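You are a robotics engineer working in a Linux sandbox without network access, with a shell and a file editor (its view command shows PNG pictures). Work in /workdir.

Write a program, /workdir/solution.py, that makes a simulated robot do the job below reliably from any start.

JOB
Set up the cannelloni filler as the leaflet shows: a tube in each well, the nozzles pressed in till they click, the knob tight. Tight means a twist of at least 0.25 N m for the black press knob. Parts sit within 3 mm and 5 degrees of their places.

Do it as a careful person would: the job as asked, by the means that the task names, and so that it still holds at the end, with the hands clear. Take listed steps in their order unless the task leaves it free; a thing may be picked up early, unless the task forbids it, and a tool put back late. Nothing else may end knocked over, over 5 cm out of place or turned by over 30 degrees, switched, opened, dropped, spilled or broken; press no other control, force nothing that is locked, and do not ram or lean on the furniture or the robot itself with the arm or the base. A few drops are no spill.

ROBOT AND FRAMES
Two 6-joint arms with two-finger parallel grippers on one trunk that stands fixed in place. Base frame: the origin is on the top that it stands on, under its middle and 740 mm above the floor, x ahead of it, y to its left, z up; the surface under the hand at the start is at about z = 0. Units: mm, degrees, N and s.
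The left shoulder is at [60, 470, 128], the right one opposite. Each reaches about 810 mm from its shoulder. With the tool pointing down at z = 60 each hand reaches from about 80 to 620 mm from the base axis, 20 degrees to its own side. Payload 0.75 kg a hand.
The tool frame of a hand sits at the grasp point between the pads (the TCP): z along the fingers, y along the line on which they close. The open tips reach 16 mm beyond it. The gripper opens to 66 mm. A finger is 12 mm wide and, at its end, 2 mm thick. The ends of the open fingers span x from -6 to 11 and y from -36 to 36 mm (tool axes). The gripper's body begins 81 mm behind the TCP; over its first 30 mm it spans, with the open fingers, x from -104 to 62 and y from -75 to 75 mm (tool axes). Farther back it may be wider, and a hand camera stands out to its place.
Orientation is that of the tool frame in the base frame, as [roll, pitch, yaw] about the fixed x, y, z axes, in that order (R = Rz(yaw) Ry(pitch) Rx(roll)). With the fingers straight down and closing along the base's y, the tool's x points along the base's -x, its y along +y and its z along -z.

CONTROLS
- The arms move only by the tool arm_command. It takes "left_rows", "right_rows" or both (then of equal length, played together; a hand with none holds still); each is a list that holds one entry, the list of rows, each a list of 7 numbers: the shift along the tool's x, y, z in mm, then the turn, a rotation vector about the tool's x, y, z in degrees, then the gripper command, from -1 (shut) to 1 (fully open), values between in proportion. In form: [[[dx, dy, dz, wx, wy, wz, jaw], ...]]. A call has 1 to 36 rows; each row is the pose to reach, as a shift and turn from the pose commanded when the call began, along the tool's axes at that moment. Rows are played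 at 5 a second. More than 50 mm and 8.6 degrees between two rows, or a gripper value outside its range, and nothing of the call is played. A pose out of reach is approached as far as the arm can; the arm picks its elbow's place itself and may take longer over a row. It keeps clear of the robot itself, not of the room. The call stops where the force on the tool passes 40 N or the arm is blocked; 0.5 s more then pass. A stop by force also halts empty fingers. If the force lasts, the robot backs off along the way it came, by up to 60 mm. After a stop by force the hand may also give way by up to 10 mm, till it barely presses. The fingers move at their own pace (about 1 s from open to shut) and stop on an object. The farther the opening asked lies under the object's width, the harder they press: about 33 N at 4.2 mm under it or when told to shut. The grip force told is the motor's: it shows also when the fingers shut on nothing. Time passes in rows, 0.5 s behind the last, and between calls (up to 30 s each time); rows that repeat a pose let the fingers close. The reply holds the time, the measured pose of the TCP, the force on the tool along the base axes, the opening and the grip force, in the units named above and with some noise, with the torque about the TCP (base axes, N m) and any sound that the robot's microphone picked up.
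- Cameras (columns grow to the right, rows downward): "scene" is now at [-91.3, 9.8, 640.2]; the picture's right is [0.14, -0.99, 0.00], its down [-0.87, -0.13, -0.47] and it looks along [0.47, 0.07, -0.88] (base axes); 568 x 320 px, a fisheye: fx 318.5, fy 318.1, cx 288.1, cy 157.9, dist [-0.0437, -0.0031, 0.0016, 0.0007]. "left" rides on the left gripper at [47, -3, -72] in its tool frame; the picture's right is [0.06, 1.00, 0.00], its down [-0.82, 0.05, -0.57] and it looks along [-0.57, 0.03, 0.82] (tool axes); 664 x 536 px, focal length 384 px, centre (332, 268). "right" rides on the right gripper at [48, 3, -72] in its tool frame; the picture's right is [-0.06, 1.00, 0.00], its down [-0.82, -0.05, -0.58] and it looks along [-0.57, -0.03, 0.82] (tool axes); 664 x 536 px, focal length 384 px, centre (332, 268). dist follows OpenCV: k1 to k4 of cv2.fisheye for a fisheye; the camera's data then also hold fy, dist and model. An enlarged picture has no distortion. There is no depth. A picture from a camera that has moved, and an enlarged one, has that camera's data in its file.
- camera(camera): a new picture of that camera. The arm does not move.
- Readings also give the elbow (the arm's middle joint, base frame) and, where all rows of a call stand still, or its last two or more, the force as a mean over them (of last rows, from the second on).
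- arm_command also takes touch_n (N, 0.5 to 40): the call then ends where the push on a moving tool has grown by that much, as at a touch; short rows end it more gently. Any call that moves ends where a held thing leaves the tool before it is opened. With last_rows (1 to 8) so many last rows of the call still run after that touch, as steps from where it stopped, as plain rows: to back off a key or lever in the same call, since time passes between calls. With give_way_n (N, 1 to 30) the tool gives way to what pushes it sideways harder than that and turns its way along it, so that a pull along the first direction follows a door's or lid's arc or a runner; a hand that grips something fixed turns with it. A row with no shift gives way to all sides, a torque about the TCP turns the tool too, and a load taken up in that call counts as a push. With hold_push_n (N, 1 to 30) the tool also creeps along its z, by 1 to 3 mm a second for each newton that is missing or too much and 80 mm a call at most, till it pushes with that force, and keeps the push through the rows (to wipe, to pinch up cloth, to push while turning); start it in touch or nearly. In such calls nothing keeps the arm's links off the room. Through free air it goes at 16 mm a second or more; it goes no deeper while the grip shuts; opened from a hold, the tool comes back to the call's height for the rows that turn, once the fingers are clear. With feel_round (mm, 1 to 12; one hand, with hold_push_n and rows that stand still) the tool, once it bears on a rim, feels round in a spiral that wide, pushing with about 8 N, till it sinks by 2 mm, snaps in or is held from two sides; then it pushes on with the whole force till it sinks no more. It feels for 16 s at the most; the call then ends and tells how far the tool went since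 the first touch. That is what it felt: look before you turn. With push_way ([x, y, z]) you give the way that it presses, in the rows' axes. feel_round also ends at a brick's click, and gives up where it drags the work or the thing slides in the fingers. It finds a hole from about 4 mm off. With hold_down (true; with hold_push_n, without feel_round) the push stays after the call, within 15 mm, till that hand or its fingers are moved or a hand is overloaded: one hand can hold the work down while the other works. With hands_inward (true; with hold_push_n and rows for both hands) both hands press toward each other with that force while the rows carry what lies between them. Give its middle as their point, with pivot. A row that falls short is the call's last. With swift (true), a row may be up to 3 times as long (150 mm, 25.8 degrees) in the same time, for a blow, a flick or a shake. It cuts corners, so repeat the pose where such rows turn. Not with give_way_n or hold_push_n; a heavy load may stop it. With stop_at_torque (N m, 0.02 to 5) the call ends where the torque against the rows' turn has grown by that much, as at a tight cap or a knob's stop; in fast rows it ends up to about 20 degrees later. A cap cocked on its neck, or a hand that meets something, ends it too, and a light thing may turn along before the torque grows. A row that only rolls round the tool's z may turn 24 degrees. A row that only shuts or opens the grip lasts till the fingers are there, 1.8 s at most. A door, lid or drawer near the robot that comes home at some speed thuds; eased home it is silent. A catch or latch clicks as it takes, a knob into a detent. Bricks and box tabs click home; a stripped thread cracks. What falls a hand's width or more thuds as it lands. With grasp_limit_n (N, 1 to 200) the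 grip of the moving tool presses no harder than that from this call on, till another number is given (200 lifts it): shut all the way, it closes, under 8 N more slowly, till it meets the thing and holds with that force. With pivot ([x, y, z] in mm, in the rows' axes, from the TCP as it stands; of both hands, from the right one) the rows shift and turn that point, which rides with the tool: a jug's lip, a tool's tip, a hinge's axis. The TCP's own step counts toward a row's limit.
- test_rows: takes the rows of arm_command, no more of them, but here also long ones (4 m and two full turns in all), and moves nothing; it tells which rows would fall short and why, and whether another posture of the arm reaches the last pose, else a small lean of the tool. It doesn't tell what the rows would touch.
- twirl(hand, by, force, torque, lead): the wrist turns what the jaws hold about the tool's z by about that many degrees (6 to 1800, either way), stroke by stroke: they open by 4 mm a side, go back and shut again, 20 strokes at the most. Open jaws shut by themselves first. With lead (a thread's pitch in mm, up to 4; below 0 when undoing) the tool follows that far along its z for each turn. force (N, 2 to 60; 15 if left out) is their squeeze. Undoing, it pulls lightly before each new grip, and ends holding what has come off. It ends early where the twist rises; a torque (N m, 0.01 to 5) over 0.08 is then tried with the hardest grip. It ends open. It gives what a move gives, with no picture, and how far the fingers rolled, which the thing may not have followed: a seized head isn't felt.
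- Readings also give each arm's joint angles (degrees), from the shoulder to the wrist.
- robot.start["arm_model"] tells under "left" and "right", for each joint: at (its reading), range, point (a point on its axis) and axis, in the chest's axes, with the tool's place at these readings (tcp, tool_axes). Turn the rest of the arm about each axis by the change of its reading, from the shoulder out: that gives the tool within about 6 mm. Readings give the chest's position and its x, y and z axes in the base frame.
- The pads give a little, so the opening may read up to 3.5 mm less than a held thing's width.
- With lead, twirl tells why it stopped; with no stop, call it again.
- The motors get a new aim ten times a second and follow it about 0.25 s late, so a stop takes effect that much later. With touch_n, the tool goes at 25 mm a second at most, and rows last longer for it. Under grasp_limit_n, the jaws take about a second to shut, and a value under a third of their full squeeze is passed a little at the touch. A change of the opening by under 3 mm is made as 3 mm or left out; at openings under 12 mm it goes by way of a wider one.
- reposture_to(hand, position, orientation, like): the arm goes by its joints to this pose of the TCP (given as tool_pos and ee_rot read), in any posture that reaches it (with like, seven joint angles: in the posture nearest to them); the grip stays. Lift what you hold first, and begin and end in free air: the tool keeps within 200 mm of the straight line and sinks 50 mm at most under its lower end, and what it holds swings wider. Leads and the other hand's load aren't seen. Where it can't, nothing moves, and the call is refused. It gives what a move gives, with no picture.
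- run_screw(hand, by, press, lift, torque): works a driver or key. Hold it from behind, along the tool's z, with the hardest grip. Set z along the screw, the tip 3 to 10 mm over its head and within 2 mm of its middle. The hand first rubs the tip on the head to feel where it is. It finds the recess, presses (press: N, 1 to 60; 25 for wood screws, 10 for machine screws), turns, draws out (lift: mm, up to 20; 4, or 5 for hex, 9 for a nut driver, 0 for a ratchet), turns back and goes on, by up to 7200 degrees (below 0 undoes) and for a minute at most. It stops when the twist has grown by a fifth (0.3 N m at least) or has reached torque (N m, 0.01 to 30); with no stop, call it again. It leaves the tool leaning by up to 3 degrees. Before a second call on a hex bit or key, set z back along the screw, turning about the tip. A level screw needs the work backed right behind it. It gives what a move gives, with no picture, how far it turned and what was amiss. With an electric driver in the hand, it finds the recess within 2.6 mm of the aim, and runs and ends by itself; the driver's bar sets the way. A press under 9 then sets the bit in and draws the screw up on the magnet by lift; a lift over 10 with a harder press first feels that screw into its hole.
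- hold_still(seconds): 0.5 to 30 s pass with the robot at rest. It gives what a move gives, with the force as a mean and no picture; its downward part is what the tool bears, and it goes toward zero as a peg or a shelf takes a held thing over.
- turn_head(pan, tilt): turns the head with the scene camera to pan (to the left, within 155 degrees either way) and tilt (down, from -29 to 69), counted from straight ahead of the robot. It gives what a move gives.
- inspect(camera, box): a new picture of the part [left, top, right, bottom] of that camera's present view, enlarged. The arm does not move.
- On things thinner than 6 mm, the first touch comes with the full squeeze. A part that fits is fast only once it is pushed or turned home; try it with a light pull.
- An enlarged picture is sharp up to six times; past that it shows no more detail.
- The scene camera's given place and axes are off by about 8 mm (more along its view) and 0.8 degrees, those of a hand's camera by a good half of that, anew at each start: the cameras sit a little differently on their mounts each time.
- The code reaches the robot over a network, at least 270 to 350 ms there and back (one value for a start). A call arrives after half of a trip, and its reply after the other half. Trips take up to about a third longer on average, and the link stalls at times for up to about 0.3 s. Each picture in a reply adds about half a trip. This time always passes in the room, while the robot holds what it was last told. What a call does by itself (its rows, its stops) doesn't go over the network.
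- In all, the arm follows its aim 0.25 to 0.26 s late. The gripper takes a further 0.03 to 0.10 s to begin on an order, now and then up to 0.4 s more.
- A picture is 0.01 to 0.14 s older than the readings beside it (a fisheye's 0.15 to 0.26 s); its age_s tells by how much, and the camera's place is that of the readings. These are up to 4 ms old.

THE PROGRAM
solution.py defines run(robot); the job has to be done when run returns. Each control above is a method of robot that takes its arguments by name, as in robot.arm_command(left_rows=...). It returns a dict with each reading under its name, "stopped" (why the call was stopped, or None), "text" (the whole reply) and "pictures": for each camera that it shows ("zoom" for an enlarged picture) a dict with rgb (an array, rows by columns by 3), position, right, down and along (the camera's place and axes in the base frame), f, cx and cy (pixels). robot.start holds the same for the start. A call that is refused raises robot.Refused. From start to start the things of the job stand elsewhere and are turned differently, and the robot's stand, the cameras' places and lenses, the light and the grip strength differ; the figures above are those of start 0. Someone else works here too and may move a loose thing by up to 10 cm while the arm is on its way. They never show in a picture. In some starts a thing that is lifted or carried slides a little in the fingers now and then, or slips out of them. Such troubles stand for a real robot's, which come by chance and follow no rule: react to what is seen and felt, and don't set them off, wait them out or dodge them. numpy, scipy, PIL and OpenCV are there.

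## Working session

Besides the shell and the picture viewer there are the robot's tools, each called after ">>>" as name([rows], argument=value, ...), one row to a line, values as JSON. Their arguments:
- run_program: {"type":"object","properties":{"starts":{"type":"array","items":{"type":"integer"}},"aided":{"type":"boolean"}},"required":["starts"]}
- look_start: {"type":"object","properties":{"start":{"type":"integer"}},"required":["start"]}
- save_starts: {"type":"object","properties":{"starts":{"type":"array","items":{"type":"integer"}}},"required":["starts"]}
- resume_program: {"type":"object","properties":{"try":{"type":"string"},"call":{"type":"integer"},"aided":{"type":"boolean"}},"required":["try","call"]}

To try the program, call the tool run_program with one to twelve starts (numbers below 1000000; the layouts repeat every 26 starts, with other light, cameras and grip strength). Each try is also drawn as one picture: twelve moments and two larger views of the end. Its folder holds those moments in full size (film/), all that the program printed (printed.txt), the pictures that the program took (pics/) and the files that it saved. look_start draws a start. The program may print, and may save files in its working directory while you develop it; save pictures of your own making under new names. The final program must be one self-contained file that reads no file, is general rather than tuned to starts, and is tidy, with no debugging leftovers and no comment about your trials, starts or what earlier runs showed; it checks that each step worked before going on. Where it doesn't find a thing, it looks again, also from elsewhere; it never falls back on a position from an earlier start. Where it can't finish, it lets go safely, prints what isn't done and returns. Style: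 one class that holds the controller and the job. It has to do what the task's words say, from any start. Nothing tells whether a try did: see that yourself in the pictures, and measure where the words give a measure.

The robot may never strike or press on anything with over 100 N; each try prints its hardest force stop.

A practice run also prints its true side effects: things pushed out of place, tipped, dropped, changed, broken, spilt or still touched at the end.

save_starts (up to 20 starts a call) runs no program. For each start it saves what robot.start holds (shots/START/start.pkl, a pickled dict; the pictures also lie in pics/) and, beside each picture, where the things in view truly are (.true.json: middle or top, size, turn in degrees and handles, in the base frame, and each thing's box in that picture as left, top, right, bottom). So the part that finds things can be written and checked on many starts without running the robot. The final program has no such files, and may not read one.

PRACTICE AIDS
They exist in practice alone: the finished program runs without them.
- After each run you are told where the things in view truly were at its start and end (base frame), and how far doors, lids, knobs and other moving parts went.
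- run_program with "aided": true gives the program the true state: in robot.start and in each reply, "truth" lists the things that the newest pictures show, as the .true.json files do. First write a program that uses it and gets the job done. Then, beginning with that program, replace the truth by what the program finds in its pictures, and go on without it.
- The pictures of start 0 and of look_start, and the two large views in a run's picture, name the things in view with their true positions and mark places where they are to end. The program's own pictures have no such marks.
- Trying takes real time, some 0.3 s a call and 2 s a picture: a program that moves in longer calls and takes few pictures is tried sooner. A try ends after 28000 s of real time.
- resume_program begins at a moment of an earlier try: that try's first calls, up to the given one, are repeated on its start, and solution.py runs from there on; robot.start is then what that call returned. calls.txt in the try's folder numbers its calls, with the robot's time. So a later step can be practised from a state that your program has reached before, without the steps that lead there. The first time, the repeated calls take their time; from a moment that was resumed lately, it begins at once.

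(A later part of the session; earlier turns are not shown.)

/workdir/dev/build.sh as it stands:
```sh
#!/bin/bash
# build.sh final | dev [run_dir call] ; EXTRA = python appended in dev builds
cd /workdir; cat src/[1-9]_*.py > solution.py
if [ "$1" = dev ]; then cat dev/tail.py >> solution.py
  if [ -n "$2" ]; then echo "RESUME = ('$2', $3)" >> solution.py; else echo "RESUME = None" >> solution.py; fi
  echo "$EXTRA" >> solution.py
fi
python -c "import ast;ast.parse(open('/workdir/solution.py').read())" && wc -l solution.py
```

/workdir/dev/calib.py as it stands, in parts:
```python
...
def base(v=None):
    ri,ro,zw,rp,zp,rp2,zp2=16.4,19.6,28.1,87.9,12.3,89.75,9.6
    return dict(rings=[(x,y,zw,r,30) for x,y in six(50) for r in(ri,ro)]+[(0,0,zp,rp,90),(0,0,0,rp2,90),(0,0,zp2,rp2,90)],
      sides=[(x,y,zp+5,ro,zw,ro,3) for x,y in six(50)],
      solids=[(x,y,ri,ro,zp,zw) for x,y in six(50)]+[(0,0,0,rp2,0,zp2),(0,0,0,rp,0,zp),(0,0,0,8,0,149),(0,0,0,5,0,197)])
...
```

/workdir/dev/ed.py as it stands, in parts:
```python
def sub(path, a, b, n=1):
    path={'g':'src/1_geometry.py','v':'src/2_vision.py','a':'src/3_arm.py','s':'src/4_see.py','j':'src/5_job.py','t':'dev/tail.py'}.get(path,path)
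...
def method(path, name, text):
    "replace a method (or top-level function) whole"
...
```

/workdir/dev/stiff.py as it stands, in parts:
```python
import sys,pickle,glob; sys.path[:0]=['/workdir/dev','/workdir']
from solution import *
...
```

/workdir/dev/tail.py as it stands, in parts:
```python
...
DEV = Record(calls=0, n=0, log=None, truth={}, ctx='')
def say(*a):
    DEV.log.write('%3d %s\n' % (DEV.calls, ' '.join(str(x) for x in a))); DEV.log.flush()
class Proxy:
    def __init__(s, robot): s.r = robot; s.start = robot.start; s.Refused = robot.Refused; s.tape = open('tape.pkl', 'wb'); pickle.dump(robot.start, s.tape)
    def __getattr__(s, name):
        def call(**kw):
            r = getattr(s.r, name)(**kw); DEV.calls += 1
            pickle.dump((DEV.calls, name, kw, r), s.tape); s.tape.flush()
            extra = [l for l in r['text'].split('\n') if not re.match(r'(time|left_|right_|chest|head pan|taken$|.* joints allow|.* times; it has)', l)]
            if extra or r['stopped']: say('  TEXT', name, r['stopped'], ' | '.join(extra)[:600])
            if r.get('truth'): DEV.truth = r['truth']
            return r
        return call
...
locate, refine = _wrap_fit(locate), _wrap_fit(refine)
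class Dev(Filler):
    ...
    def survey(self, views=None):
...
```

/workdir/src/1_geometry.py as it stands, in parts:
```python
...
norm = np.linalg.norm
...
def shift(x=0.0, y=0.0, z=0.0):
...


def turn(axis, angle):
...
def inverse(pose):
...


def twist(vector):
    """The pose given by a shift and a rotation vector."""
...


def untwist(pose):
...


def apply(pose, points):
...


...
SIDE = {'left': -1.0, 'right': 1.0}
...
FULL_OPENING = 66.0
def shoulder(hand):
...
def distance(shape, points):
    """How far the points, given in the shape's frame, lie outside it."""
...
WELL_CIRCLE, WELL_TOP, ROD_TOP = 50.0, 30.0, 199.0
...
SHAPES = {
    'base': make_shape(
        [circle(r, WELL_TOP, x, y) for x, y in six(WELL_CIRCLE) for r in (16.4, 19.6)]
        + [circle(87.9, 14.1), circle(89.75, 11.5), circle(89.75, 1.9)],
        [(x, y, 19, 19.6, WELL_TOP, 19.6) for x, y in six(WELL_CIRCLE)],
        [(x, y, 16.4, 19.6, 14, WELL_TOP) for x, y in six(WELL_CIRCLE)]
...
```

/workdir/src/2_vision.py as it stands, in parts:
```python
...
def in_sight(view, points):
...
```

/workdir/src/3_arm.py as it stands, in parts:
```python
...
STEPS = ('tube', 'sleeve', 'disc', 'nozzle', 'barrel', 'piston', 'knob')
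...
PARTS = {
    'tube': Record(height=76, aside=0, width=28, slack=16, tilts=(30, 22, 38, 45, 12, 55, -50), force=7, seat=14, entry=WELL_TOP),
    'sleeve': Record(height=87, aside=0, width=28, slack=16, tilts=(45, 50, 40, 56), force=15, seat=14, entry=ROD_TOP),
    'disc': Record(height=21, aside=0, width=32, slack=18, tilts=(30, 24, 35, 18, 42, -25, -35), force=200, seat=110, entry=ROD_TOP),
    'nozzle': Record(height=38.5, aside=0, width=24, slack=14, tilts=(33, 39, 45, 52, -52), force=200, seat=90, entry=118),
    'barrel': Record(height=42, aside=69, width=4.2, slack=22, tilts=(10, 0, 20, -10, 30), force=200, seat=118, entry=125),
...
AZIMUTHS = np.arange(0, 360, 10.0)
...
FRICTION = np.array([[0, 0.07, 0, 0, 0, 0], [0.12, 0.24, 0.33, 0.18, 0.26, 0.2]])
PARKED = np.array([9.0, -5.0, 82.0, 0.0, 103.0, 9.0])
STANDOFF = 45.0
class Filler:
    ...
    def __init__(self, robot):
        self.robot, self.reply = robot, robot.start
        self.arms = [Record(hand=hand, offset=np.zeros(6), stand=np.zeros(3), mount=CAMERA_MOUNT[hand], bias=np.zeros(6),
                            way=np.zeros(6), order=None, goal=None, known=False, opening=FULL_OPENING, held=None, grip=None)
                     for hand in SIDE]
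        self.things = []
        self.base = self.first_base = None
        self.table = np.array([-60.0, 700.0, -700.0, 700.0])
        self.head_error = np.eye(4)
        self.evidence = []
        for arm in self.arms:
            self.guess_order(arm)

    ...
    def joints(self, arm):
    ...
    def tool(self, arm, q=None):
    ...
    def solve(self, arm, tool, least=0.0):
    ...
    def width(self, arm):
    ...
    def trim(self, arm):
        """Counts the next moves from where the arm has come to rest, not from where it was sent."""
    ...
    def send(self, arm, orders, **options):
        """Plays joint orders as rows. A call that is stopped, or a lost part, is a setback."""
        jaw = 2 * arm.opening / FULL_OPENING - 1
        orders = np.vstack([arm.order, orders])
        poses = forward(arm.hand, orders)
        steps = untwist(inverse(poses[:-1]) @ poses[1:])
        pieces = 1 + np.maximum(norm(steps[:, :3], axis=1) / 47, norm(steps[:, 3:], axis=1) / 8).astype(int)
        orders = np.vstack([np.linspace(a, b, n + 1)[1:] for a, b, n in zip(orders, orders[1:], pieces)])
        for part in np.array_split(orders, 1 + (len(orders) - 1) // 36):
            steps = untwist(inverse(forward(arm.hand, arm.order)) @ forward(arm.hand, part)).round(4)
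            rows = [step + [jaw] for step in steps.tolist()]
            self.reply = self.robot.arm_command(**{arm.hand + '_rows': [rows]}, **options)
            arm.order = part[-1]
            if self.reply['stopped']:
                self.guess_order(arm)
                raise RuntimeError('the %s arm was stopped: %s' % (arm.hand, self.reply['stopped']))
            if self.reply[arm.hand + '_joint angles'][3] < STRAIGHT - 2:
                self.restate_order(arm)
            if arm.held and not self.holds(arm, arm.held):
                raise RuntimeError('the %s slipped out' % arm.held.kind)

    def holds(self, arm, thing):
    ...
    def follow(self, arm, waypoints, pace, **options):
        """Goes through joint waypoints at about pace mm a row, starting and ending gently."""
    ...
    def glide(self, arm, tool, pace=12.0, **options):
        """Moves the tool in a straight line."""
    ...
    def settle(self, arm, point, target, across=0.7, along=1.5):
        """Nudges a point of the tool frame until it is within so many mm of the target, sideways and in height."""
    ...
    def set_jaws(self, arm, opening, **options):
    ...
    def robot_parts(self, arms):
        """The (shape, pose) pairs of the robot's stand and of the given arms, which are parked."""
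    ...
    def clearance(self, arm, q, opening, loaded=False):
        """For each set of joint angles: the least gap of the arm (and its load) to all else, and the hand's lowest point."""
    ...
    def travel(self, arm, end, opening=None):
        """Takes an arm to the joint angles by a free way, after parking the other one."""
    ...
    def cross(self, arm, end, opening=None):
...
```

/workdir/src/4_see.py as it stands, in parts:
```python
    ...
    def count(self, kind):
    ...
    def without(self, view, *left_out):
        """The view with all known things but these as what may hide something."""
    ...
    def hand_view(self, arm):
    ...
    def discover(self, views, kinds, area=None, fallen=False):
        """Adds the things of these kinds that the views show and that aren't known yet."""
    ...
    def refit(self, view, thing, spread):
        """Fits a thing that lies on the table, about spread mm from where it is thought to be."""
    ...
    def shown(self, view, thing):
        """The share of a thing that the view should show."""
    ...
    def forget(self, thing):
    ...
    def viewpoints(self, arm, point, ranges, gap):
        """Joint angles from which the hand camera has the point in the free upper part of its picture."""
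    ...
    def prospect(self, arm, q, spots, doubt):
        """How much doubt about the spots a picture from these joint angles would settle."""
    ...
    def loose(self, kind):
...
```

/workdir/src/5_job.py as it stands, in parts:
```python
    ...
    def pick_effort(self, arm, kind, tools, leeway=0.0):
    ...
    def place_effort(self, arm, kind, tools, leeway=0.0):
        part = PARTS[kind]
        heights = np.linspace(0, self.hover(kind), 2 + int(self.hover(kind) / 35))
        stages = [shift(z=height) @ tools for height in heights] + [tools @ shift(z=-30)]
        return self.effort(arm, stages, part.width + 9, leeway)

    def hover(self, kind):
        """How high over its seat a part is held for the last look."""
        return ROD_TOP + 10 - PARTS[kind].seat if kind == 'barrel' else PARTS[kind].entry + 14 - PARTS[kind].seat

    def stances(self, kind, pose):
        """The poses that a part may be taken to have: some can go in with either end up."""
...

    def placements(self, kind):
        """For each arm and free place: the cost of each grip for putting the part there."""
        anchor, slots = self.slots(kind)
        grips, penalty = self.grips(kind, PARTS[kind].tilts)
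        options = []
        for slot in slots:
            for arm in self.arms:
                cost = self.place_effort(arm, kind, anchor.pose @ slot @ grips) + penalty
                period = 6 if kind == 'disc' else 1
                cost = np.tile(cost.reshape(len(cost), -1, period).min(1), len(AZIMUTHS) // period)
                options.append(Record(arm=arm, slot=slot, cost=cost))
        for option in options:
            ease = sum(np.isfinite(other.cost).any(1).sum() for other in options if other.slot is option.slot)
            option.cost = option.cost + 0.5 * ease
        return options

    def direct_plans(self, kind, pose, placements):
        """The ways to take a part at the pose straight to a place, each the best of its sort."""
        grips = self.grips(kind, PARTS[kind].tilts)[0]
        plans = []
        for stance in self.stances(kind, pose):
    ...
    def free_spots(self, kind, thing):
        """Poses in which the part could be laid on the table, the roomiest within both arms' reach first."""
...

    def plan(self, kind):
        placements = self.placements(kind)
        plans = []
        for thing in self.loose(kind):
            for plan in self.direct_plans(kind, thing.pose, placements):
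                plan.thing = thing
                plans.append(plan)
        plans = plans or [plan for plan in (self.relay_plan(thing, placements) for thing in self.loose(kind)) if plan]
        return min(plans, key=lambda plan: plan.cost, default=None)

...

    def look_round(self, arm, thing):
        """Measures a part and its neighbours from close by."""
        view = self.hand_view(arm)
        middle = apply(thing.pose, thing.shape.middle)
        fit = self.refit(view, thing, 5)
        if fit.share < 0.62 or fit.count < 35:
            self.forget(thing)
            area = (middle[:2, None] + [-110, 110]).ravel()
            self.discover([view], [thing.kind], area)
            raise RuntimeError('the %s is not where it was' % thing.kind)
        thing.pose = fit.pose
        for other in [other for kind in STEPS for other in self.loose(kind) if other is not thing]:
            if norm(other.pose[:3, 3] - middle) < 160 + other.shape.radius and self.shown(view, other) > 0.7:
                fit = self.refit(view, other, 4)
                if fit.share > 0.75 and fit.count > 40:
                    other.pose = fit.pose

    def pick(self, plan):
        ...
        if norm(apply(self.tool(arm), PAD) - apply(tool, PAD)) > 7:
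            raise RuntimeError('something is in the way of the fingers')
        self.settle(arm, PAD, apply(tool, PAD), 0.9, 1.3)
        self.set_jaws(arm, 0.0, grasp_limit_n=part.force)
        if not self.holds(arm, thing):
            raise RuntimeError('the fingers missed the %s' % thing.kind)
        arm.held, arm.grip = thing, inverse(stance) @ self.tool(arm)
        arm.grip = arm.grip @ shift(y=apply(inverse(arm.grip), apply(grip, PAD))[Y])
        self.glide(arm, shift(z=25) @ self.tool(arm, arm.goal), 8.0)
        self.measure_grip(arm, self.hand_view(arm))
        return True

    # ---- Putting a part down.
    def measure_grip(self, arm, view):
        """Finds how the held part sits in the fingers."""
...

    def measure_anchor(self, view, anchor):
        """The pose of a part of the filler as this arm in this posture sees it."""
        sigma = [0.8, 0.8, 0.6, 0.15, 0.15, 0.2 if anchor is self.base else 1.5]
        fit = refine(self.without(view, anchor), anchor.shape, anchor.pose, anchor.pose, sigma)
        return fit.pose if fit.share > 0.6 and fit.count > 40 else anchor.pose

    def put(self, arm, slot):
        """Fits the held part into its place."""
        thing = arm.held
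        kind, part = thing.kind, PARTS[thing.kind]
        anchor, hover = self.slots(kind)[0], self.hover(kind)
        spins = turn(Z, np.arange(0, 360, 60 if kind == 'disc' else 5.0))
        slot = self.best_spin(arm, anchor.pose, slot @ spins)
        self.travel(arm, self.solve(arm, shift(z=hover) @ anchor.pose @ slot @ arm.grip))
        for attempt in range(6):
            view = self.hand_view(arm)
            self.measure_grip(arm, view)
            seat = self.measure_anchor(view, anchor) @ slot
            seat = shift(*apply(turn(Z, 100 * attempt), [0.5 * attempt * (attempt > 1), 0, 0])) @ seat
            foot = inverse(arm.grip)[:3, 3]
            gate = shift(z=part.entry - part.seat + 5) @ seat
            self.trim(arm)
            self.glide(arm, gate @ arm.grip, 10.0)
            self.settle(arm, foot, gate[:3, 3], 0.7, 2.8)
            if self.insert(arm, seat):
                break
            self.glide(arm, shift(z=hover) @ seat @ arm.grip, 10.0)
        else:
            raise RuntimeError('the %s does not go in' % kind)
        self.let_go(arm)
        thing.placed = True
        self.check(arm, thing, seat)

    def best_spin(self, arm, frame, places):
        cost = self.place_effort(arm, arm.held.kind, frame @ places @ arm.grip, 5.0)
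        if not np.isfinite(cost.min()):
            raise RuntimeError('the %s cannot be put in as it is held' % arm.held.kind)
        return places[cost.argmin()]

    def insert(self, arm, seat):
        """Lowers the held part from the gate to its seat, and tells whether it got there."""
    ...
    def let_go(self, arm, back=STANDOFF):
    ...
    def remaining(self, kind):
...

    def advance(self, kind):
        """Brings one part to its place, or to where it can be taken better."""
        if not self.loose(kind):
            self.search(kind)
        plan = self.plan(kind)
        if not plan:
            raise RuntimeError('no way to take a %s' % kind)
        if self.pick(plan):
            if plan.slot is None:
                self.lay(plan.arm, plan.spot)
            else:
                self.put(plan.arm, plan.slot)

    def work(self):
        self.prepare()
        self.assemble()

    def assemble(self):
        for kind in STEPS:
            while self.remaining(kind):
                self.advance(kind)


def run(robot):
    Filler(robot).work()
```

```bash
cd /workdir && python - <<'E'
import sys; sys.path.insert(0,'/workdir/dev')
from ed import *
sub('a',"PARKED = np","COMPLIANCE = np.array([0.25, 0.27, 0.27, 0.7, 0.3, 4.0])  # degrees per N m of a push\nPARKED = np")
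sub('a',"        self.evidence = []\n","        self.evidence = []\n        self.sounds = ''\n")
sub('a',"""            arm.order = part[-1]
""","""            arm.order = part[-1]
            self.sounds += self.reply.get('heard') or ''
""")
method('a','nudge','''
    def slopes(self, arm, point, q):
        """A point of the tool frame, and how many mm a degree of each joint moves it."""
        places = apply(self.tool(arm, q + 0.01 * np.eye(7, 6, -1)), point)
        return places[0], (places[1:] - places[0]) / 0.01

    def nudge(self, arm, point, target, pace=4.0, **options):
        """Brings a point of the tool frame to the target with the wrist left still: it moves in jumps."""
        q = arm.goal.copy()
        for _ in range(3):
            place, slopes = self.slopes(arm, point, q)
            q[:3] += np.linalg.solve(slopes[:3].T, target - place).clip(-6, 6)
            q[2] = max(q[2], 16 + arm.offset[2])
        self.follow(arm, np.where(abs(q - arm.goal) > [0.02, 0.06, 0.03, 1, 1, 1], q, arm.goal), pace, **options)

    def push(self, arm, point, force, rest):
        """Adds to the joint order of rest what makes a blocked point of the tool frame push with that force."""
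        torque = np.degrees(self.slopes(arm, point, arm.goal)[1]) @ force / 1000
        self.send(arm, np.linspace(arm.order, rest + COMPLIANCE * torque, 5)[1:])
''')
method('s','search','''
    def search(self, kinds):
        """Looks for missing parts: with the head camera, then with the hands where that one can't see."""
        views = self.survey()
        spots = np.stack(np.meshgrid(np.arange(*self.table[:2], 15), np.arange(*self.table[2:], 15), [10.0]), -1).reshape(-1, 3)
        for shape, pose in [(thing.shape, thing.pose) for thing in self.things] + self.robot_parts([]):
            spots = spots[distance(shape, apply(inverse(pose), spots)) > 8]
        spots = spots[(spots[:, X] > 0) & (np.min([norm(spots - shoulder(hand), axis=1) for hand in SIDE], 0) < 720)]
        doubt = np.where(np.any([in_sight(self.without(view), spots) for view in views], 0), 0.01, 1.0)
        doubt /= 1 + (norm(spots - self.base.pose[:3, 3], axis=1) / 200) ** 2
        for _ in range(14):
            if all(self.count(kind) == SHAPES[kind].count for kind in kinds):
                return
            best = spots[np.argmax([doubt[norm(spots - spot, axis=1) < 70].sum() for spot in spots])]
            options = [(arm, q) for arm in self.arms for q in self.viewpoints(arm, best, (220, 300), 20)]
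            if options:
                arm, q = max(options, key=lambda option: self.prospect(*option, spots, doubt))
                self.travel(arm, q, FULL_OPENING)
                view = self.hand_view(arm)
                self.discover([view], STEPS)
                self.discover([view], STEPS, fallen=True)
                doubt[in_sight(self.without(view), spots)] *= 0.02
            doubt[norm(spots - best, axis=1) < 40] *= 0.1
''')
method('j','placements','''
    def placements(self, kind):
        """For each arm and free place: the cost of each grip for putting the part there."""
        anchor, slots = self.slots(kind)
        grips, penalty = self.grips(kind, PARTS[kind].tilts)
        options = []
        for slot in slots:
            found = []
            for arm in self.arms:
                toward = apply(inverse(anchor.pose), shoulder(arm.hand))[:2]
                for lean in (0, 1, 2, 3) if kind == 'knob' else (0,):
                    leant = slot @ twist([0, 0, 0, *(lean * toward[::-1] * [-1, 1] / norm(toward)), 0])
                    cost = self.place_effort(arm, kind, anchor.pose @ leant @ grips) + penalty + 0.2 * lean
                    period = 6 if kind == 'disc' else 1
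                    cost = np.tile(cost.reshape(len(cost), -1, period).min(1), len(AZIMUTHS) // period)
                    found.append(Record(arm=arm, slot=leant, cost=cost))
            ease = sum(np.isfinite(option.cost).any(1).sum() for option in found)
            options += [Record(arm=option.arm, slot=option.slot, cost=option.cost + 0.5 * ease) for option in found]
        return options
''')
method('j','hover','''
    def hover(self, kind):
        """How high over its seat a part is held for the last look."""
        return {'barrel': ROD_TOP + 10, 'knob': ROD_TOP + 9}.get(kind, PARTS[kind].entry + 14) - PARTS[kind].seat
''')
sub('j',"[tools @ shift(z=-30)]","[tools @ shift(z=-28)]")
method('j','look_round','''
    def look_round(self, arm, thing):
        """Measures a part and its neighbours from close by."""
        view = self.hand_view(arm)
        middle = apply(thing.pose, thing.shape.middle)
        fit = self.refit(view, thing, 5)
        if fit.share < 0.62 or fit.count < 35:
            self.forget(thing)
            self.discover([view], [thing.kind], (middle[:2, None] + [-110, 110]).ravel())
            raise RuntimeError('the %s is not where it was' % thing.kind)
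        thing.pose = fit.pose
        for other in [other for kind in STEPS for other in self.loose(kind) if other is not thing]:
            if norm(other.pose[:3, 3] - middle) < 160 + other.shape.radius and self.shown(view, other) > 0.7:
                fit = self.refit(view, other, 4)
                if fit.share > 0.75 and fit.count > 40:
                    other.pose = fit.pose
''')
sub('j','''        self.glide(arm, shift(z=25) @ self.tool(arm, arm.goal), 8.0)
        self.measure_grip(arm, self.hand_view(arm))
        return True
''','''        self.lift(arm)
        self.measure_grip(arm, self.hand_view(arm))
        return True

    def lift(self, arm):
        """Raises the held part straight up, off the table or out of the filler."""
        thing = arm.held
        foot = apply(inverse(self.base.pose) @ self.tool(arm), inverse(arm.grip)[:3, 3])
        height = 25.0
        if norm(foot[:2]) < 80 and foot[Z] > 8:
            height = max(PARTS[thing.kind].seat + self.hover(thing.kind) - foot[Z], 3)
        self.glide(arm, shift(z=height) @ self.tool(arm, arm.goal), 8.0)
''')
method('j','measure_anchor','''
    def measure_anchor(self, view, anchor):
        """The pose of a part of the filler as this arm in this posture sees it. The disc has play on its rod."""
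        view = self.without(view, anchor)
        if anchor.kind == 'disc':
            fit = locate(view, anchor.shape, anchor.pose, anchor.pose, [1.2, 1.2, 0.8, 0.15, 0.15, 3], blur=1.5, tries=1200)
        else:
            fit = refine(view, anchor.shape, anchor.pose, anchor.pose, [0.8, 0.8, 0.6, 0.15, 0.15, 0.2])
        if fit.share < 0.6 or fit.count < 40:
            return anchor.pose
        if anchor.kind == 'disc':
            anchor.pose = anchor.pose @ turn(Z, fit.change[5])
        return fit.pose

    def skew(self, disc):
        """By how much a pose of the disc is turned from where its holes lie over the wells."""
        return (untwist(inverse(self.base.pose) @ disc)[5] + 30) % 60 - 30
''')
method('j','put','''
    def put(self, arm, slot):
        """Fits the held part into its place."""
        thing = arm.held
        kind, part = thing.kind, PARTS[thing.kind]
        anchor, hover = self.slots(kind)[0], self.hover(kind)
        spins = turn(Z, np.arange(0, 360, 60 if kind == 'disc' else 5.0))
        slot = self.best_spin(arm, anchor.pose, slot @ spins)
        self.travel(arm, self.solve(arm, shift(z=hover) @ anchor.pose @ slot @ arm.grip, 17))
        self.sounds = ''
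        for attempt in range(6):
            view = self.hand_view(arm)
            self.measure_grip(arm, view)
            seen = self.measure_anchor(view, anchor)
            seat = shift(*apply(turn(Z, 100 * attempt), [0.5 * attempt * (attempt > 1), 0, 0])) @ seen @ slot
            gate = shift(z=part.entry - part.seat + 5) @ seat
            self.trim(arm)
            self.glide(arm, gate @ arm.grip, 10.0)
            self.settle(arm, inverse(arm.grip)[:3, 3], gate[:3, 3], 0.7, 2.8)
            if kind == 'knob':
                done = self.screw(arm, seat)
            elif kind == 'nozzle':
                done = self.press(arm, seat, seen @ turn(Z, -self.skew(seen)) @ slot)
            else:
                done = self.lower(arm, seat) and self.is_down(arm, seat)
            if done:
                break
            self.glide(arm, shift(z=hover) @ seat @ arm.grip, 10.0)
        else:
            raise RuntimeError('the %s does not go in' % kind)
        self.let_go(arm)
        self.check(arm, thing, seen @ slot, anchor, slot)
''')
method('j','insert','''
    def lower(self, arm, seat):
        """Lowers the held part from the gate to its seat, and tells whether it got there."""
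        part = PARTS[arm.held.kind]
        foot, depth = inverse(arm.grip)[:3, 3], part.entry - part.seat
        for k, height in enumerate(np.linspace(depth - 8, -1.5, 2 + int(depth / 45))):
            if k == 0 or depth < 20:
                self.nudge(arm, foot, seat[:3, 3] + [0, 0, height])
            else:
                self.glide(arm, shift(z=height) @ seat @ arm.grip, 6.0)
            if apply(self.tool(arm), foot)[Z] - seat[Z, 3] > height + (10 if k else 4.5):
                return False
        return True

    def is_down(self, arm, seat):
        self.measure_grip(arm, self.hand_view(arm))
        return arm.held.pose[Z, 3] - seat[Z, 3] < 4.5
''')
method('j','press','''
    def press(self, arm, seat, true_seat):
        """Pushes the held nozzle home till it clicks, and leaves it over its tube: the disc turns with it."""
        if not self.lower(arm, seat):
            return False
        foot, rest, aside = inverse(arm.grip)[:3, 3], arm.order, 0.0
        round_ = np.cross([0, 0, 1], seat[:3, 3] - self.base.pose[:3, 3]) / WELL_CIRCLE
        for force in (7, 12, 16, 20, 23, 26, 29, 32):
            if 'snap' in self.sounds:
                break
            aside = np.clip(aside + 1.2 * round_ @ (true_seat[:3, 3] - apply(self.tool(arm), foot)), -7, 7)
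            self.push(arm, foot, aside * round_ - [0, 0, force], rest)
        self.push(arm, foot, np.zeros(3), rest)
        if 'snap' not in self.sounds:
            return False
        for _ in range(4):
            self.trim(arm)
            place = apply(self.tool(arm), foot)
            error = round_ @ (true_seat[:3, 3] - place)
            if abs(error) < 0.9:
                break
            self.nudge(arm, foot, place + error * round_)
        return True

    def screw(self, arm, seat):
        raise KeyError('knob')
''')
method('j','check','''
    def check(self, arm, thing, seat, anchor, slot):
        """Looks whether a part that was let go sits in its place."""
        view = self.hand_view(arm)
        fit = locate(self.without(view, thing), thing.shape, seat, seat, [1.5, 1.5, 2.5, 1, 1, 2], blur=1.2)
        if fit.share < 0.7:
            wider = locate(self.without(view, thing), thing.shape, seat, seat, [5, 5, 8, 8, 8, 5], blur=2.0, tries=8000)
            fit = max(fit, wider, key=lambda fit: fit.share)
        thing.pose = fit.pose
        thing.placed = thing.kind == 'nozzle' or bool(
            fit.share > 0.5 and norm(fit.change[:2]) < 4.5 and abs(fit.change[Z]) < 4 and norm(fit.change[3:5]) < 4)
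        if not thing.placed:
            if fit.share < 0.6:
                self.forget(thing)
            raise RuntimeError('the %s is not in its place' % thing.kind)
        if thing.kind == 'nozzle':
            self.measure_anchor(view, anchor)
        thing.pose = anchor.pose @ slot @ turn(Z, fit.change[5])
''')
method('j','lay','''
    def lay(self, arm, spots):
        """Sets the held part down on the table, at the handiest of the spots."""
        thing = arm.held
        places = (np.array(spots)[:, None] @ turn(Z, AZIMUTHS)).reshape(-1, 4, 4)
        cost = self.pick_effort(arm, thing.kind, places @ arm.grip, 4.0)
        if not np.isfinite(cost.min()):
            raise RuntimeError('the %s cannot be set down as it is held' % thing.kind)
        spot = places[cost.argmin()]
        self.travel(arm, self.solve(arm, shift(z=25) @ spot @ arm.grip))
        self.measure_grip(arm, self.hand_view(arm))
        middle, target = apply(inverse(arm.grip), thing.shape.middle), apply(spot, thing.shape.middle)
        self.trim(arm)
        self.glide(arm, shift(z=7) @ spot @ arm.grip, 8.0)
        self.trim(arm)
        self.nudge(arm, middle, target - [0, 0, 1])
        self.let_go(arm)
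        thing.pose = shift(*(apply(thing.pose, thing.shape.middle) - target)[:2]) @ spot
''')
method('j','advance','''
    def advance(self, kind):
        """Brings one part to its place, or to where it can be taken better."""
        if not self.loose(kind):
            self.search([kind])
        plan = self.plan(kind)
        if not plan:
            raise RuntimeError('no way to take a %s' % kind)
        if self.pick(plan):
            if plan.slot is None:
                self.lay(plan.arm, [plan.spot])
            else:
                self.put(plan.arm, plan.slot)

    def back_off(self, arm):
        """Relieves an arm and draws it out of a tight spot."""
        if arm.held and not self.holds(arm, arm.held):
            self.forget(arm.held)
            arm.held = None
        arm.goal, arm.bias = self.joints(arm), np.zeros(6)
        if arm.held:
            self.lift(arm)
        elif self.clearance(arm, arm.goal[None], self.width(arm))[0][0] < 15:
            if self.width(arm) > 2 and arm.opening < self.width(arm) + 4:
                self.set_jaws(arm, min(self.width(arm) + 9, FULL_OPENING))
            self.glide(arm, self.tool(arm) @ shift(z=-STANDOFF), 10.0)

    def recover(self):
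        """Empties the hands after a setback and looks over the table again."""
        for arm in self.arms:
            self.back_off(arm)
            if arm.held:
                self.lay(arm, self.free_spots(arm.held.kind, arm.held))
        self.survey()
''')
method('j','assemble','''
    def assemble(self):
        for kind in STEPS:
            setbacks, upset = 0, False
            for _ in range(40):
                if not self.remaining(kind) or setbacks > 8:
                    break
                try:
                    if upset:
                        self.recover()
                    upset = False
                    self.advance(kind)
                except (RuntimeError, self.robot.Refused) as setback:
                    print('Setback: %s.' % setback)
                    setbacks, upset = setbacks + 1, True
            if self.remaining(kind):
                raise RuntimeError('gave up on the %s' % kind)
''')
sub('t',"    def advance(self, kind):","    def recover(self):\n        say('RECOVER', DEV.last)\n        super().recover()\n    def advance(self, kind):")
sub('t',"class Proxy:","DEV.last = ''; _print = print\ndef print(*a):\n    DEV.last = ' '.join(str(x) for x in a); _print('[%d]' % DEV.calls, DEV.last[:150])\n    if DEV.last.startswith('Setback'): say('SETBACK', DEV.last)\nclass Proxy:")
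sub('t',"    def plan(self, kind):","    def skew(self, d):\n        v = super().skew(d); say('  skew %.1f' % v); return v\n    def plan(self, kind):")
E
EXTRA="SKIP = ('tube',)" bash dev/build.sh dev
```

```text
1505 solution.py
```

>>> run_program(starts=[0,10,3,5], aided=true)

```text
start 0: the program ran to its end; ended at 674 s after 319 calls; force stops 0; side effects: none; picture: runs/015_start0/film.png
truly, at the start (base frame, mm): cannelloni tube middle [188.0, 134.0, 45.0], turned 156.0 degrees; cannelloni tube middle [390.0, 163.0, 45.0], turned -98.0 degrees; cannelloni tube middle [125.0, 296.0, 45.0], turned -52.0 degrees; cannelloni tube middle [295.0, 418.0, 45.0], turned -144.0 degrees; cannelloni tube middle [296.0, 527.0, 45.0], turned 85.0 degrees; cannelloni tube middle [188.0, 242.0, 45.0], turned 108.0 degrees; black spacer sleeve middle [163.0, -34.0, 48.0], turned 61.0 degrees; white nozzle disc middle [412.0, 295.0, 15.0], turned -95.0 degrees; clear barrel middle [286.0, -401.0, 28.0], turned 29.0 degrees; blue piston middle [435.0, -215.0, 20.0], turned -89.0 degrees; red nozzle middle [108.0, -78.0, 10.0], turned 87.0 degrees; red nozzle middle [486.0, -81.0, 10.0], turned -120.0 degrees; red nozzle middle [483.0, -431.0, 10.0], turned 107.0 degrees; red nozzle middle [554.0, -361.0, 10.0], turned -42.0 degrees; red nozzle middle [303.0, -271.0, 10.0], turned -156.0 degrees; red nozzle middle [181.0, -185.0, 10.0], turned -56.0 degrees
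truly, at the end (base frame, mm): cannelloni tube middle [188.0, 134.0, 45.0], turned 156.0 degrees; cannelloni tube middle [390.0, 163.0, 45.0], turned -98.0 degrees; cannelloni tube middle [125.0, 296.0, 45.0], turned -52.0 degrees; cannelloni tube middle [295.0, 418.0, 45.0], turned -144.0 degrees; cannelloni tube middle [296.0, 527.0, 45.0], turned 85.0 degrees; cannelloni tube middle [188.0, 242.0, 45.0], turned 108.0 degrees; white nozzle disc middle [325.0, 10.0, 125.0], turned -90.0 degrees; clear barrel middle [323.0, 11.0, 145.0], turned -88.0 degrees; blue piston middle [325.0, 10.0, 160.0], turned -39.0 degrees; red nozzle middle [281.0, 35.0, 111.0], turned 150.0 degrees; red nozzle middle [368.0, 35.0, 111.0], turned 51.0 degrees; red nozzle middle [281.0, -15.0, 111.0], turned -139.0 degrees; red nozzle middle [324.0, -40.0, 111.0], turned -66.0 degrees; red nozzle middle [368.0, -15.0, 111.0], turned -46.0 degrees; red nozzle middle [325.0, 60.0, 111.0], turned 77.0 degrees; black press knob middle [426.0, -354.0, 10.0], turned -15.0 degrees
[294] Setback: no way to take a knob.
[298] Setback: no way to take a knob.
[301] Setback: no way to take a knob.
[304] Setback: no way to take a knob.
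[307] Setback: no way to take a knob.
[310] Setback: no way to take a knob.
[313] Setback: no way to take a knob.
[316] Setback: no way to take a knob.
[319] Setback: no way to take a knob.
[319] FAILED at call 319 RuntimeError: gave up on the knob
[319] placed 10 cpu 57 wall 726

start 10: the program ran to its end; ended at 587 s after 261 calls; force stops 0; side effects: can knob is still touched; picture: runs/015_start10/film.png
truly, at the start (base frame, mm): cannelloni tube middle [250.0, 121.0, 45.0], turned 70.0 degrees; cannelloni tube middle [408.0, 51.0, 45.0], turned -21.0 degrees; cannelloni tube middle [387.0, 353.0, 45.0], turned 83.0 degrees; cannelloni tube middle [258.0, 182.0, 45.0], turned 24.0 degrees; cannelloni tube middle [449.0, -20.0, 45.0], turned 12.0 degrees; cannelloni tube middle [110.0, 86.0, 45.0], turned 10.0 degrees; black spacer sleeve middle [167.0, -179.0, 48.0], turned 132.0 degrees; white nozzle disc middle [416.0, 210.0, 15.0], turned 15.0 degrees; clear barrel middle [236.0, -539.0, 28.0], turned 89.0 degrees; blue piston middle [446.0, -273.0, 20.0], turned -96.0 degrees; red nozzle middle [301.0, -409.0, 10.0], turned -47.0 degrees; red nozzle middle [271.0, 33.0, 10.0], turned -9.0 degrees; red nozzle middle [16.0, -249.0, 10.0], turned -111.0 degrees; red nozzle middle [147.0, -251.0, 10.0], turned 140.0 degrees; red nozzle middle [334.0, -254.0, 10.0], turned 114.0 degrees; red nozzle middle [112.0, -128.0, 10.0], turned 171.0 degrees
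truly, at the end (base frame, mm): cannelloni tube middle [250.0, 121.0, 45.0], turned 70.0 degrees; cannelloni tube middle [408.0, 51.0, 45.0], turned -21.0 degrees; cannelloni tube middle [387.0, 353.0, 45.0], turned 83.0 degrees; cannelloni tube middle [258.0, 182.0, 45.0], turned 24.0 degrees; cannelloni tube middle [449.0, -20.0, 45.0], turned 12.0 degrees; cannelloni tube middle [110.0, 86.0, 45.0], turned 10.0 degrees; black spacer sleeve middle [326.0, -90.0, 62.0], turned 90.0 degrees; white nozzle disc middle [325.0, -90.0, 125.0], turned 92.0 degrees; clear barrel middle [325.0, -91.0, 145.0], turned -32.0 degrees; blue piston middle [325.0, -90.0, 160.0], turned -103.0 degrees; red nozzle middle [323.0, -40.0, 111.0], turned -143.0 degrees; red nozzle middle [367.0, -63.0, 111.0], turned 64.0 degrees; red nozzle middle [327.0, -140.0, 111.0], turned -74.0 degrees; red nozzle middle [281.0, -67.0, 111.0], turned 128.0 degrees; red nozzle middle [283.0, -117.0, 111.0], turned -155.0 degrees; red nozzle middle [370.0, -113.0, 111.0], turned -36.0 degrees
[261] FAILED at call 261 KeyError: 'knob'
[261] placed 10 cpu 45 wall 661

start 3: the program ran to its end; ended at 751 s after 347 calls; force stops 1, the hardest at 40 N; side effects: can knob is still touched; picture: runs/015_start3/film.png
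truly, at the start (base frame, mm): cannelloni tube middle [297.0, 184.0, 45.0], turned -29.0 degrees; cannelloni tube middle [487.0, 285.0, 45.0], turned 92.0 degrees; cannelloni tube middle [153.0, 366.0, 45.0], turned -111.0 degrees; cannelloni tube middle [208.0, 269.0, 45.0], turned -135.0 degrees; cannelloni tube middle [375.0, 354.0, 45.0], turned 83.0 degrees; cannelloni tube middle [191.0, 49.0, 45.0], turned 81.0 degrees; black spacer sleeve middle [227.0, 189.0, 48.0], turned -63.0 degrees; white nozzle disc middle [425.0, 149.0, 15.0], turned -85.0 degrees; clear barrel middle [271.0, -490.0, 28.0], turned -70.0 degrees; blue piston middle [409.0, -282.0, 20.0], turned -89.0 degrees; red nozzle middle [142.0, -204.0, 10.0], turned 167.0 degrees; red nozzle middle [515.0, -459.0, 10.0], turned 50.0 degrees; red nozzle middle [162.0, -286.0, 10.0], turned 167.0 degrees; red nozzle middle [477.0, 12.0, 10.0], turned 43.0 degrees; red nozzle middle [295.0, 67.0, 10.0], turned 83.0 degrees; red nozzle middle [543.0, -342.0, 10.0], turned -85.0 degrees
truly, at the end (base frame, mm): cannelloni tube middle [297.0, 184.0, 45.0], turned -29.0 degrees; cannelloni tube middle [487.0, 285.0, 45.0], turned 92.0 degrees; cannelloni tube middle [153.0, 366.0, 45.0], turned -111.0 degrees; cannelloni tube middle [208.0, 269.0, 45.0], turned -135.0 degrees; cannelloni tube middle [375.0, 354.0, 45.0], turned 83.0 degrees; cannelloni tube middle [191.0, 49.0, 45.0], turned 81.0 degrees; black spacer sleeve middle [325.0, -90.0, 62.0], turned -50.0 degrees; white nozzle disc middle [325.0, -90.0, 125.0], turned -149.0 degrees; clear barrel middle [325.0, -90.0, 149.0], turned -179.0 degrees; blue piston middle [325.0, -90.0, 160.0], turned -109.0 degrees; red nozzle middle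 [326.0, -140.0, 111.0], turned -68.0 degrees; red nozzle middle [282.0, -116.0, 111.0], turned -168.0 degrees; red nozzle middle [369.0, -114.0, 111.0], turned -39.0 degrees; red nozzle middle [281.0, -66.0, 111.0], turned 137.0 degrees; red nozzle middle [324.0, -40.0, 111.0], turned 110.0 degrees; black press knob middle [324.0, -91.0, 213.0], turned 69.0 degrees
[142] Setback: the right arm was stopped: stopped in row 4 (right hand): the force on the tool passed its limit at 40 N (the readings are from after the sto
[347] FAILED at call 347 KeyError: 'knob'
[347] placed 10 cpu 52 wall 801

start 5: the program ran to its end; ended at 748 s after 361 calls; force stops 0; side effects: none; picture: runs/015_start5/film.png
truly, at the start (base frame, mm): cannelloni tube middle [308.0, 113.0, 45.0], turned 180.0 degrees; cannelloni tube middle [166.0, 31.0, 45.0], turned -140.0 degrees; cannelloni tube middle [177.0, -53.0, 45.0], turned -126.0 degrees; cannelloni tube middle [216.0, 121.0, 45.0], turned -170.0 degrees; cannelloni tube middle [402.0, 308.0, 45.0], turned 1.0 degrees; cannelloni tube middle [144.0, 161.0, 45.0], turned -41.0 degrees; black spacer sleeve middle [502.0, 308.0, 48.0], turned 63.0 degrees; white nozzle disc middle [421.0, 172.0, 15.0], turned -92.0 degrees; clear barrel middle [430.0, -573.0, 28.0], turned 74.0 degrees; blue piston middle [412.0, -295.0, 20.0], turned -66.0 degrees; red nozzle middle [79.0, -320.0, 10.0], turned 126.0 degrees; red nozzle middle [93.0, -260.0, 10.0], turned -129.0 degrees; red nozzle middle [172.0, -153.0, 10.0], turned -35.0 degrees; red nozzle middle [387.0, 38.0, 10.0], turned -13.0 degrees; red nozzle middle [145.0, -317.0, 10.0], turned 100.0 degrees; red nozzle middle [154.0, -229.0, 10.0], turned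 148.0 degrees
truly, at the end (base frame, mm): cannelloni tube middle [308.0, 113.0, 45.0], turned 180.0 degrees; cannelloni tube middle [166.0, 31.0, 45.0], turned -140.0 degrees; cannelloni tube middle [177.0, -53.0, 45.0], turned -126.0 degrees; cannelloni tube middle [216.0, 121.0, 45.0], turned -170.0 degrees; cannelloni tube middle [402.0, 308.0, 45.0], turned 1.0 degrees; cannelloni tube middle [144.0, 161.0, 45.0], turned -41.0 degrees; white nozzle disc middle [326.0, -90.0, 125.0], turned 150.0 degrees; clear barrel middle [325.0, -89.0, 145.0], turned -55.0 degrees; blue piston middle [325.0, -90.0, 160.0], turned -86.0 degrees; red nozzle middle [326.0, -40.0, 111.0], turned 124.0 degrees; red nozzle middle [282.0, -65.0, 111.0], turned 150.0 degrees; red nozzle middle [282.0, -115.0, 111.0], turned -69.0 degrees; black press knob middle [468.0, -440.0, 10.0], turned -48.0 degrees; nozzle block middle [265.0, -290.0, 17.0], turned -90.0 degrees; filler foot middle [325.0, -90.0, 99.0], turned -90.0 degrees
[62] Setback: the disc is not where it was.
[336] Setback: no way to take a knob.
[340] Setback: no way to take a knob.
[343] Setback: no way to take a knob.
[346] Setback: no way to take a knob.
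[349] Setback: no way to take a knob.
[352] Setback: no way to take a knob.
[355] Setback: no way to take a knob.
[358] Setback: no way to take a knob.
[361] Setback: no way to take a knob.
[361] FAILED at call 361 RuntimeError: gave up on the knob
[361] placed 10 cpu 62 wall 818
```

```bash
cd /workdir && for r in 015_start0 015_start10 015_start3 015_start5; do echo $r; grep -E "ADVANCE|PLAN|SETB|RECOV" runs/$r/log.txt | sed -E 's/array//g; s/  +/ /g' | grep -v ADVANCE | cut -c1-120 | head -19; done
```

```text
015_start0
 37 PLAN sleeve 0.1s ('right', ([157.1, -35.9, -0.2]), 'tilt 45', 'cost 6.5', 'slot', ([ 0., 0., 14.]))
 59 PLAN disc 0.1s ('left', ([405.1, 295.9, 0.4]), 'tilt 30', 'cost 9.8', 'slot', ([ 0., 0., 110.]))
 78 PLAN nozzle 0.3s ('right', ([ 566.7, -374.7, 5.4]), 'tilt 33', 'cost 7.2', 'slot', ([-25. , -43.3, -20. ]))
102 PLAN nozzle 0.3s ('right', ([ 279.1, -265.4, 5.5]), 'tilt 33', 'cost 7.3', 'slot', ([ 25. , -43.3, -20. ]))
136 PLAN nozzle 0.2s ('left', ([ 187.8, -203.6, 5.4]), 'tilt 39', 'cost 8.0', 'slot', ([ 25. , 43.3, -20. ]))
160 PLAN nozzle 0.2s ('right', ([ 472.5, -413. , 3.9]), 'tilt 45', 'cost 11.0', 'slot', ([-50., 0., -20.]))
184 PLAN nozzle 0.1s ('right', ([102.2, -58.1, 5.5]), 'tilt 52', 'cost 12.0', 'slot', ([-25. , 43.3, -20. ]))
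209 PLAN nozzle 0.3s ('right', ([471. , -99.4, 5.5]), 'tilt 90', 'cost 11.9', 'RELAY', ([ 95.2, -104.8, 5.5]))
228 PLAN nozzle 0.1s ('left', ([ 95.7, -105. , 5.5]), 'tilt 45', 'cost 8.2', 'slot', ([ 50., 0., -20.]))
251 PLAN barrel 0.2s ('right', ([ 281.8, -402.3, 0.1]), 'tilt 10', 'cost 12.1', 'slot', ([0., 0., 8.]))
275 PLAN piston 0.2s ('right', ([ 425.2, -215.7, -3. ]), 'tilt 25', 'cost 9.3', 'slot', ([ 0., 0., 140.]))
294 PLAN knob 0.0s None
294 SETBACK Setback: no way to take a knob.
294 RECOVER Setback: no way to take a knob.
298 PLAN knob 0.1s None
298 SETBACK Setback: no way to take a knob.
298 RECOVER Setback: no way to take a knob.
301 PLAN knob 0.0s None
301 SETBACK Setback: no way to take a knob.
015_start10
 36 PLAN sleeve 0.1s ('right', ([ 167.8, -179.9, -0.1]), 'tilt 45', 'cost 6.5', 'slot', ([ 0., 0., 14.]))
 57 PLAN disc 0.1s ('left', ([418. , 209.8, 0.1]), 'tilt 30', 'cost 8.6', 'slot', ([ 0., 0., 110.]))
 77 PLAN nozzle 0.3s ('left', ([293.4, 29.5, 5.4]), 'tilt 39', 'cost 7.5', 'slot', ([ 25. , -43.3, -20. ]))
100 PLAN nozzle 0.2s ('right', ([ 8.5, -268.8, 5.5]), 'tilt 33', 'cost 7.7', 'slot', ([-50., 0., -20.]))
122 PLAN nozzle 0.2s ('right', ([ 93.5, -125.2, 4.7]), 'tilt 45', 'cost 8.2', 'slot', ([-25. , -43.3, -20. ]))
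143 PLAN nozzle 0.2s ('right', ([ 325.5, -236.9, 5.4]), 'tilt 33', 'cost 8.4', 'slot', ([-25. , 43.3, -20. ]))
164 PLAN nozzle 0.1s ('right', ([ 126.9, -257.4, 5.5]), 'tilt 45', 'cost 11.1', 'slot', ([ 25. , 43.3, -20. ]))
184 PLAN nozzle 0.1s ('right', ([ 295.3, -430.8, 5.5]), 'tilt 39', 'cost 14.4', 'slot', ([ 50., 0., -20.]))
206 PLAN barrel 0.2s ('right', ([ 234.7, -539.9, -0.3]), 'tilt 10', 'cost 8.1', 'slot', ([0., 0., 8.]))
226 PLAN piston 0.2s ('right', ([ 445.9, -274.5, 0.3]), 'tilt 25', 'cost 7.2', 'slot', ([ 0., 0., 140.]))
248 PLAN knob 0.1s ('right', ([ 517. , -455.4, 0. ]), 'tilt 0', 'cost 8.3', 'slot', ([ 0., 0., 180.]))
015_start3
 36 PLAN sleeve 0.1s ('right', ([225.9, 188.8, -0.1]), 'tilt 45', 'cost 6.6', 'slot', ([ 0., 0., 14.]))
 61 PLAN disc 0.1s ('left', ([424.2, 148.7, 0.2]), 'tilt 30', 'cost 8.7', 'slot', ([ 0., 0., 110.]))
 80 PLAN nozzle 0.2s ('right', ([ 119.1, -200.8, 5.5]), 'tilt 45', 'cost 8.1', 'slot', ([ 25. , -43.3, -20. ]))
102 PLAN nozzle 0.2s ('right', ([ 138.8, -282.3, 6.1]), 'tilt 45', 'cost 8.4', 'slot', ([ 50., 0., -20.]))
121 PLAN nozzle 0.2s ('right', ([ 523.4, -442.8, 5.4]), 'tilt 33', 'cost 9.0', 'slot', ([-25. , -43.3, -20. ]))
142 SETBACK Setback: the right arm was stopped: stopped in row 4 (right hand): the force on the tool passed its limit at
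142 RECOVER Setback: the right arm was stopped: stopped in row 4 (right hand): the force on the tool passed its limit at
154 PLAN nozzle 0.2s ('right', ([ 95.7, -135.8, 5.5]), 'tilt 33', 'cost 7.3', 'slot', ([-25. , -43.3, -20. ]))
176 PLAN nozzle 0.8s ('right', ([ 542.9, -364.4, 5.3]), 'tilt 77', 'cost 13.6', 'RELAY', ([154.8, -15.2, 5.5]))
192 PLAN nozzle 0.2s ('left', ([154.8, -15.5, 5.5]), 'tilt 52', 'cost 10.5', 'slot', ([-25. , 43.3, -20. ]))
216 PLAN nozzle 0.6s ('left', ([297. , 87.1, 5.2]), 'tilt 77', 'cost 14.5', 'RELAY', ([154.8, -44.8, 5.5]))
230 PLAN nozzle 0.1s ('left', ([155.6, -44.4, 5.5]), 'tilt 39', 'cost 10.3', 'slot', ([ 25. , 43.3, -20. ]))
257 PLAN nozzle 0.3s ('left', ([490.3, 24.6, 5.4]), 'tilt 77', 'cost 17.2', 'RELAY', ([154.8, -15.2, 5.5]))
271 PLAN nozzle 0.1s ('right', ([156.1, -15.2, 5.5]), 'tilt 52', 'cost 12.2', 'slot', ([-50., 0., -20.]))
296 PLAN barrel 0.2s ('right', ([ 269.5, -493.6, 0.5]), 'tilt 10', 'cost 8.1', 'slot', ([0., 0., 8.]))
315 PLAN piston 0.2s ('right', ([ 406.5, -283.5, 0.3]), 'tilt 25', 'cost 7.2', 'slot', ([ 0., 0., 140.]))
337 PLAN knob 0.1s ('right', ([ 451.6, -454.3, 1.2]), 'tilt 0', 'cost 6.6', 'slot', ([ 0., 0., 180.]))
015_start5
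 36 PLAN sleeve 0.1s ('left', ([507.7, 309.3, -0. ]), 'tilt 45', 'cost 6.6', 'slot', ([ 0., 0., 14.]))
 60 PLAN disc 0.1s ('left', ([423. , 172.4, 1. ]), 'tilt 30', 'cost 8.7', 'slot', ([ 0., 0., 110.]))
 62 SETBACK Setback: the disc is not where it was.
 62 RECOVER Setback: the disc is not where it was.
 66 PLAN disc 0.1s ('left', ([512.4, 203. , 0.9]), 'tilt 30', 'cost 8.7', 'slot', ([ 0., 0., 110.]))
 89 PLAN nozzle 0.3s ('left', ([ 94.6, -279.4, 5.4]), 'tilt 33', 'cost 7.9', 'slot', ([-25. , 43.3, -20. ]))
123 PLAN nozzle 0.2s ('right', ([ 136. , -220.8, 6.2]), 'tilt 45', 'cost 8.7', 'slot', ([ 50., 0., -20.]))
147 PLAN nozzle 0.2s ('right', ([ 186.2, -165.2, 5.4]), 'tilt 39', 'cost 10.6', 'slot', ([ 25. , 43.3, -20. ]))
172 PLAN nozzle 0.9s ('right', ([ 162.9, -310.4, 5.7]), 'tilt 77', 'cost 10.7', 'RELAY', ([ 95.2, -105.2, 5.5]))
186 PLAN nozzle 0.2s ('right', ([ 95. , -105.7, 5.5]), 'tilt 33', 'cost 7.3', 'slot', ([ 25. , -43.3, -20. ]))
206 PLAN nozzle 0.7s ('right', ([ 84.3, -298.9, 5.6]), 'tilt 90', 'cost 13.1', 'RELAY', ([ 95.2, -194.8, 5.5]))
219 PLAN nozzle 0.2s ('left', ([ 96.1, -195.4, 5.5]), 'tilt 45', 'cost 9.4', 'slot', ([-50., 0., -20.]))
249 PLAN nozzle 0.3s ('left', ([407.7, 32.8, 5.4]), 'tilt 77', 'cost 18.5', 'RELAY', ([410. , 39.1, 5.5]))
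265 PLAN nozzle 0.1s ('left', ([410.8, 39.6, 5.5]), 'tilt 33', 'cost 9.9', 'slot', ([-25. , -43.3, -20. ]))
289 PLAN barrel 0.1s ('right', ([ 424.8, -576.8, 0.4]), 'tilt 10', 'cost 8.1', 'slot', ([0., 0., 8.]))
313 PLAN piston 0.2s ('right', ([ 408.6, -296.9, 0.4]), 'tilt 25', 'cost 7.2', 'slot', ([ 0., 0., 140.]))
336 PLAN knob 0.1s None
336 SETBACK Setback: no way to take a knob.
336 RECOVER Setback: no way to take a knob.
```

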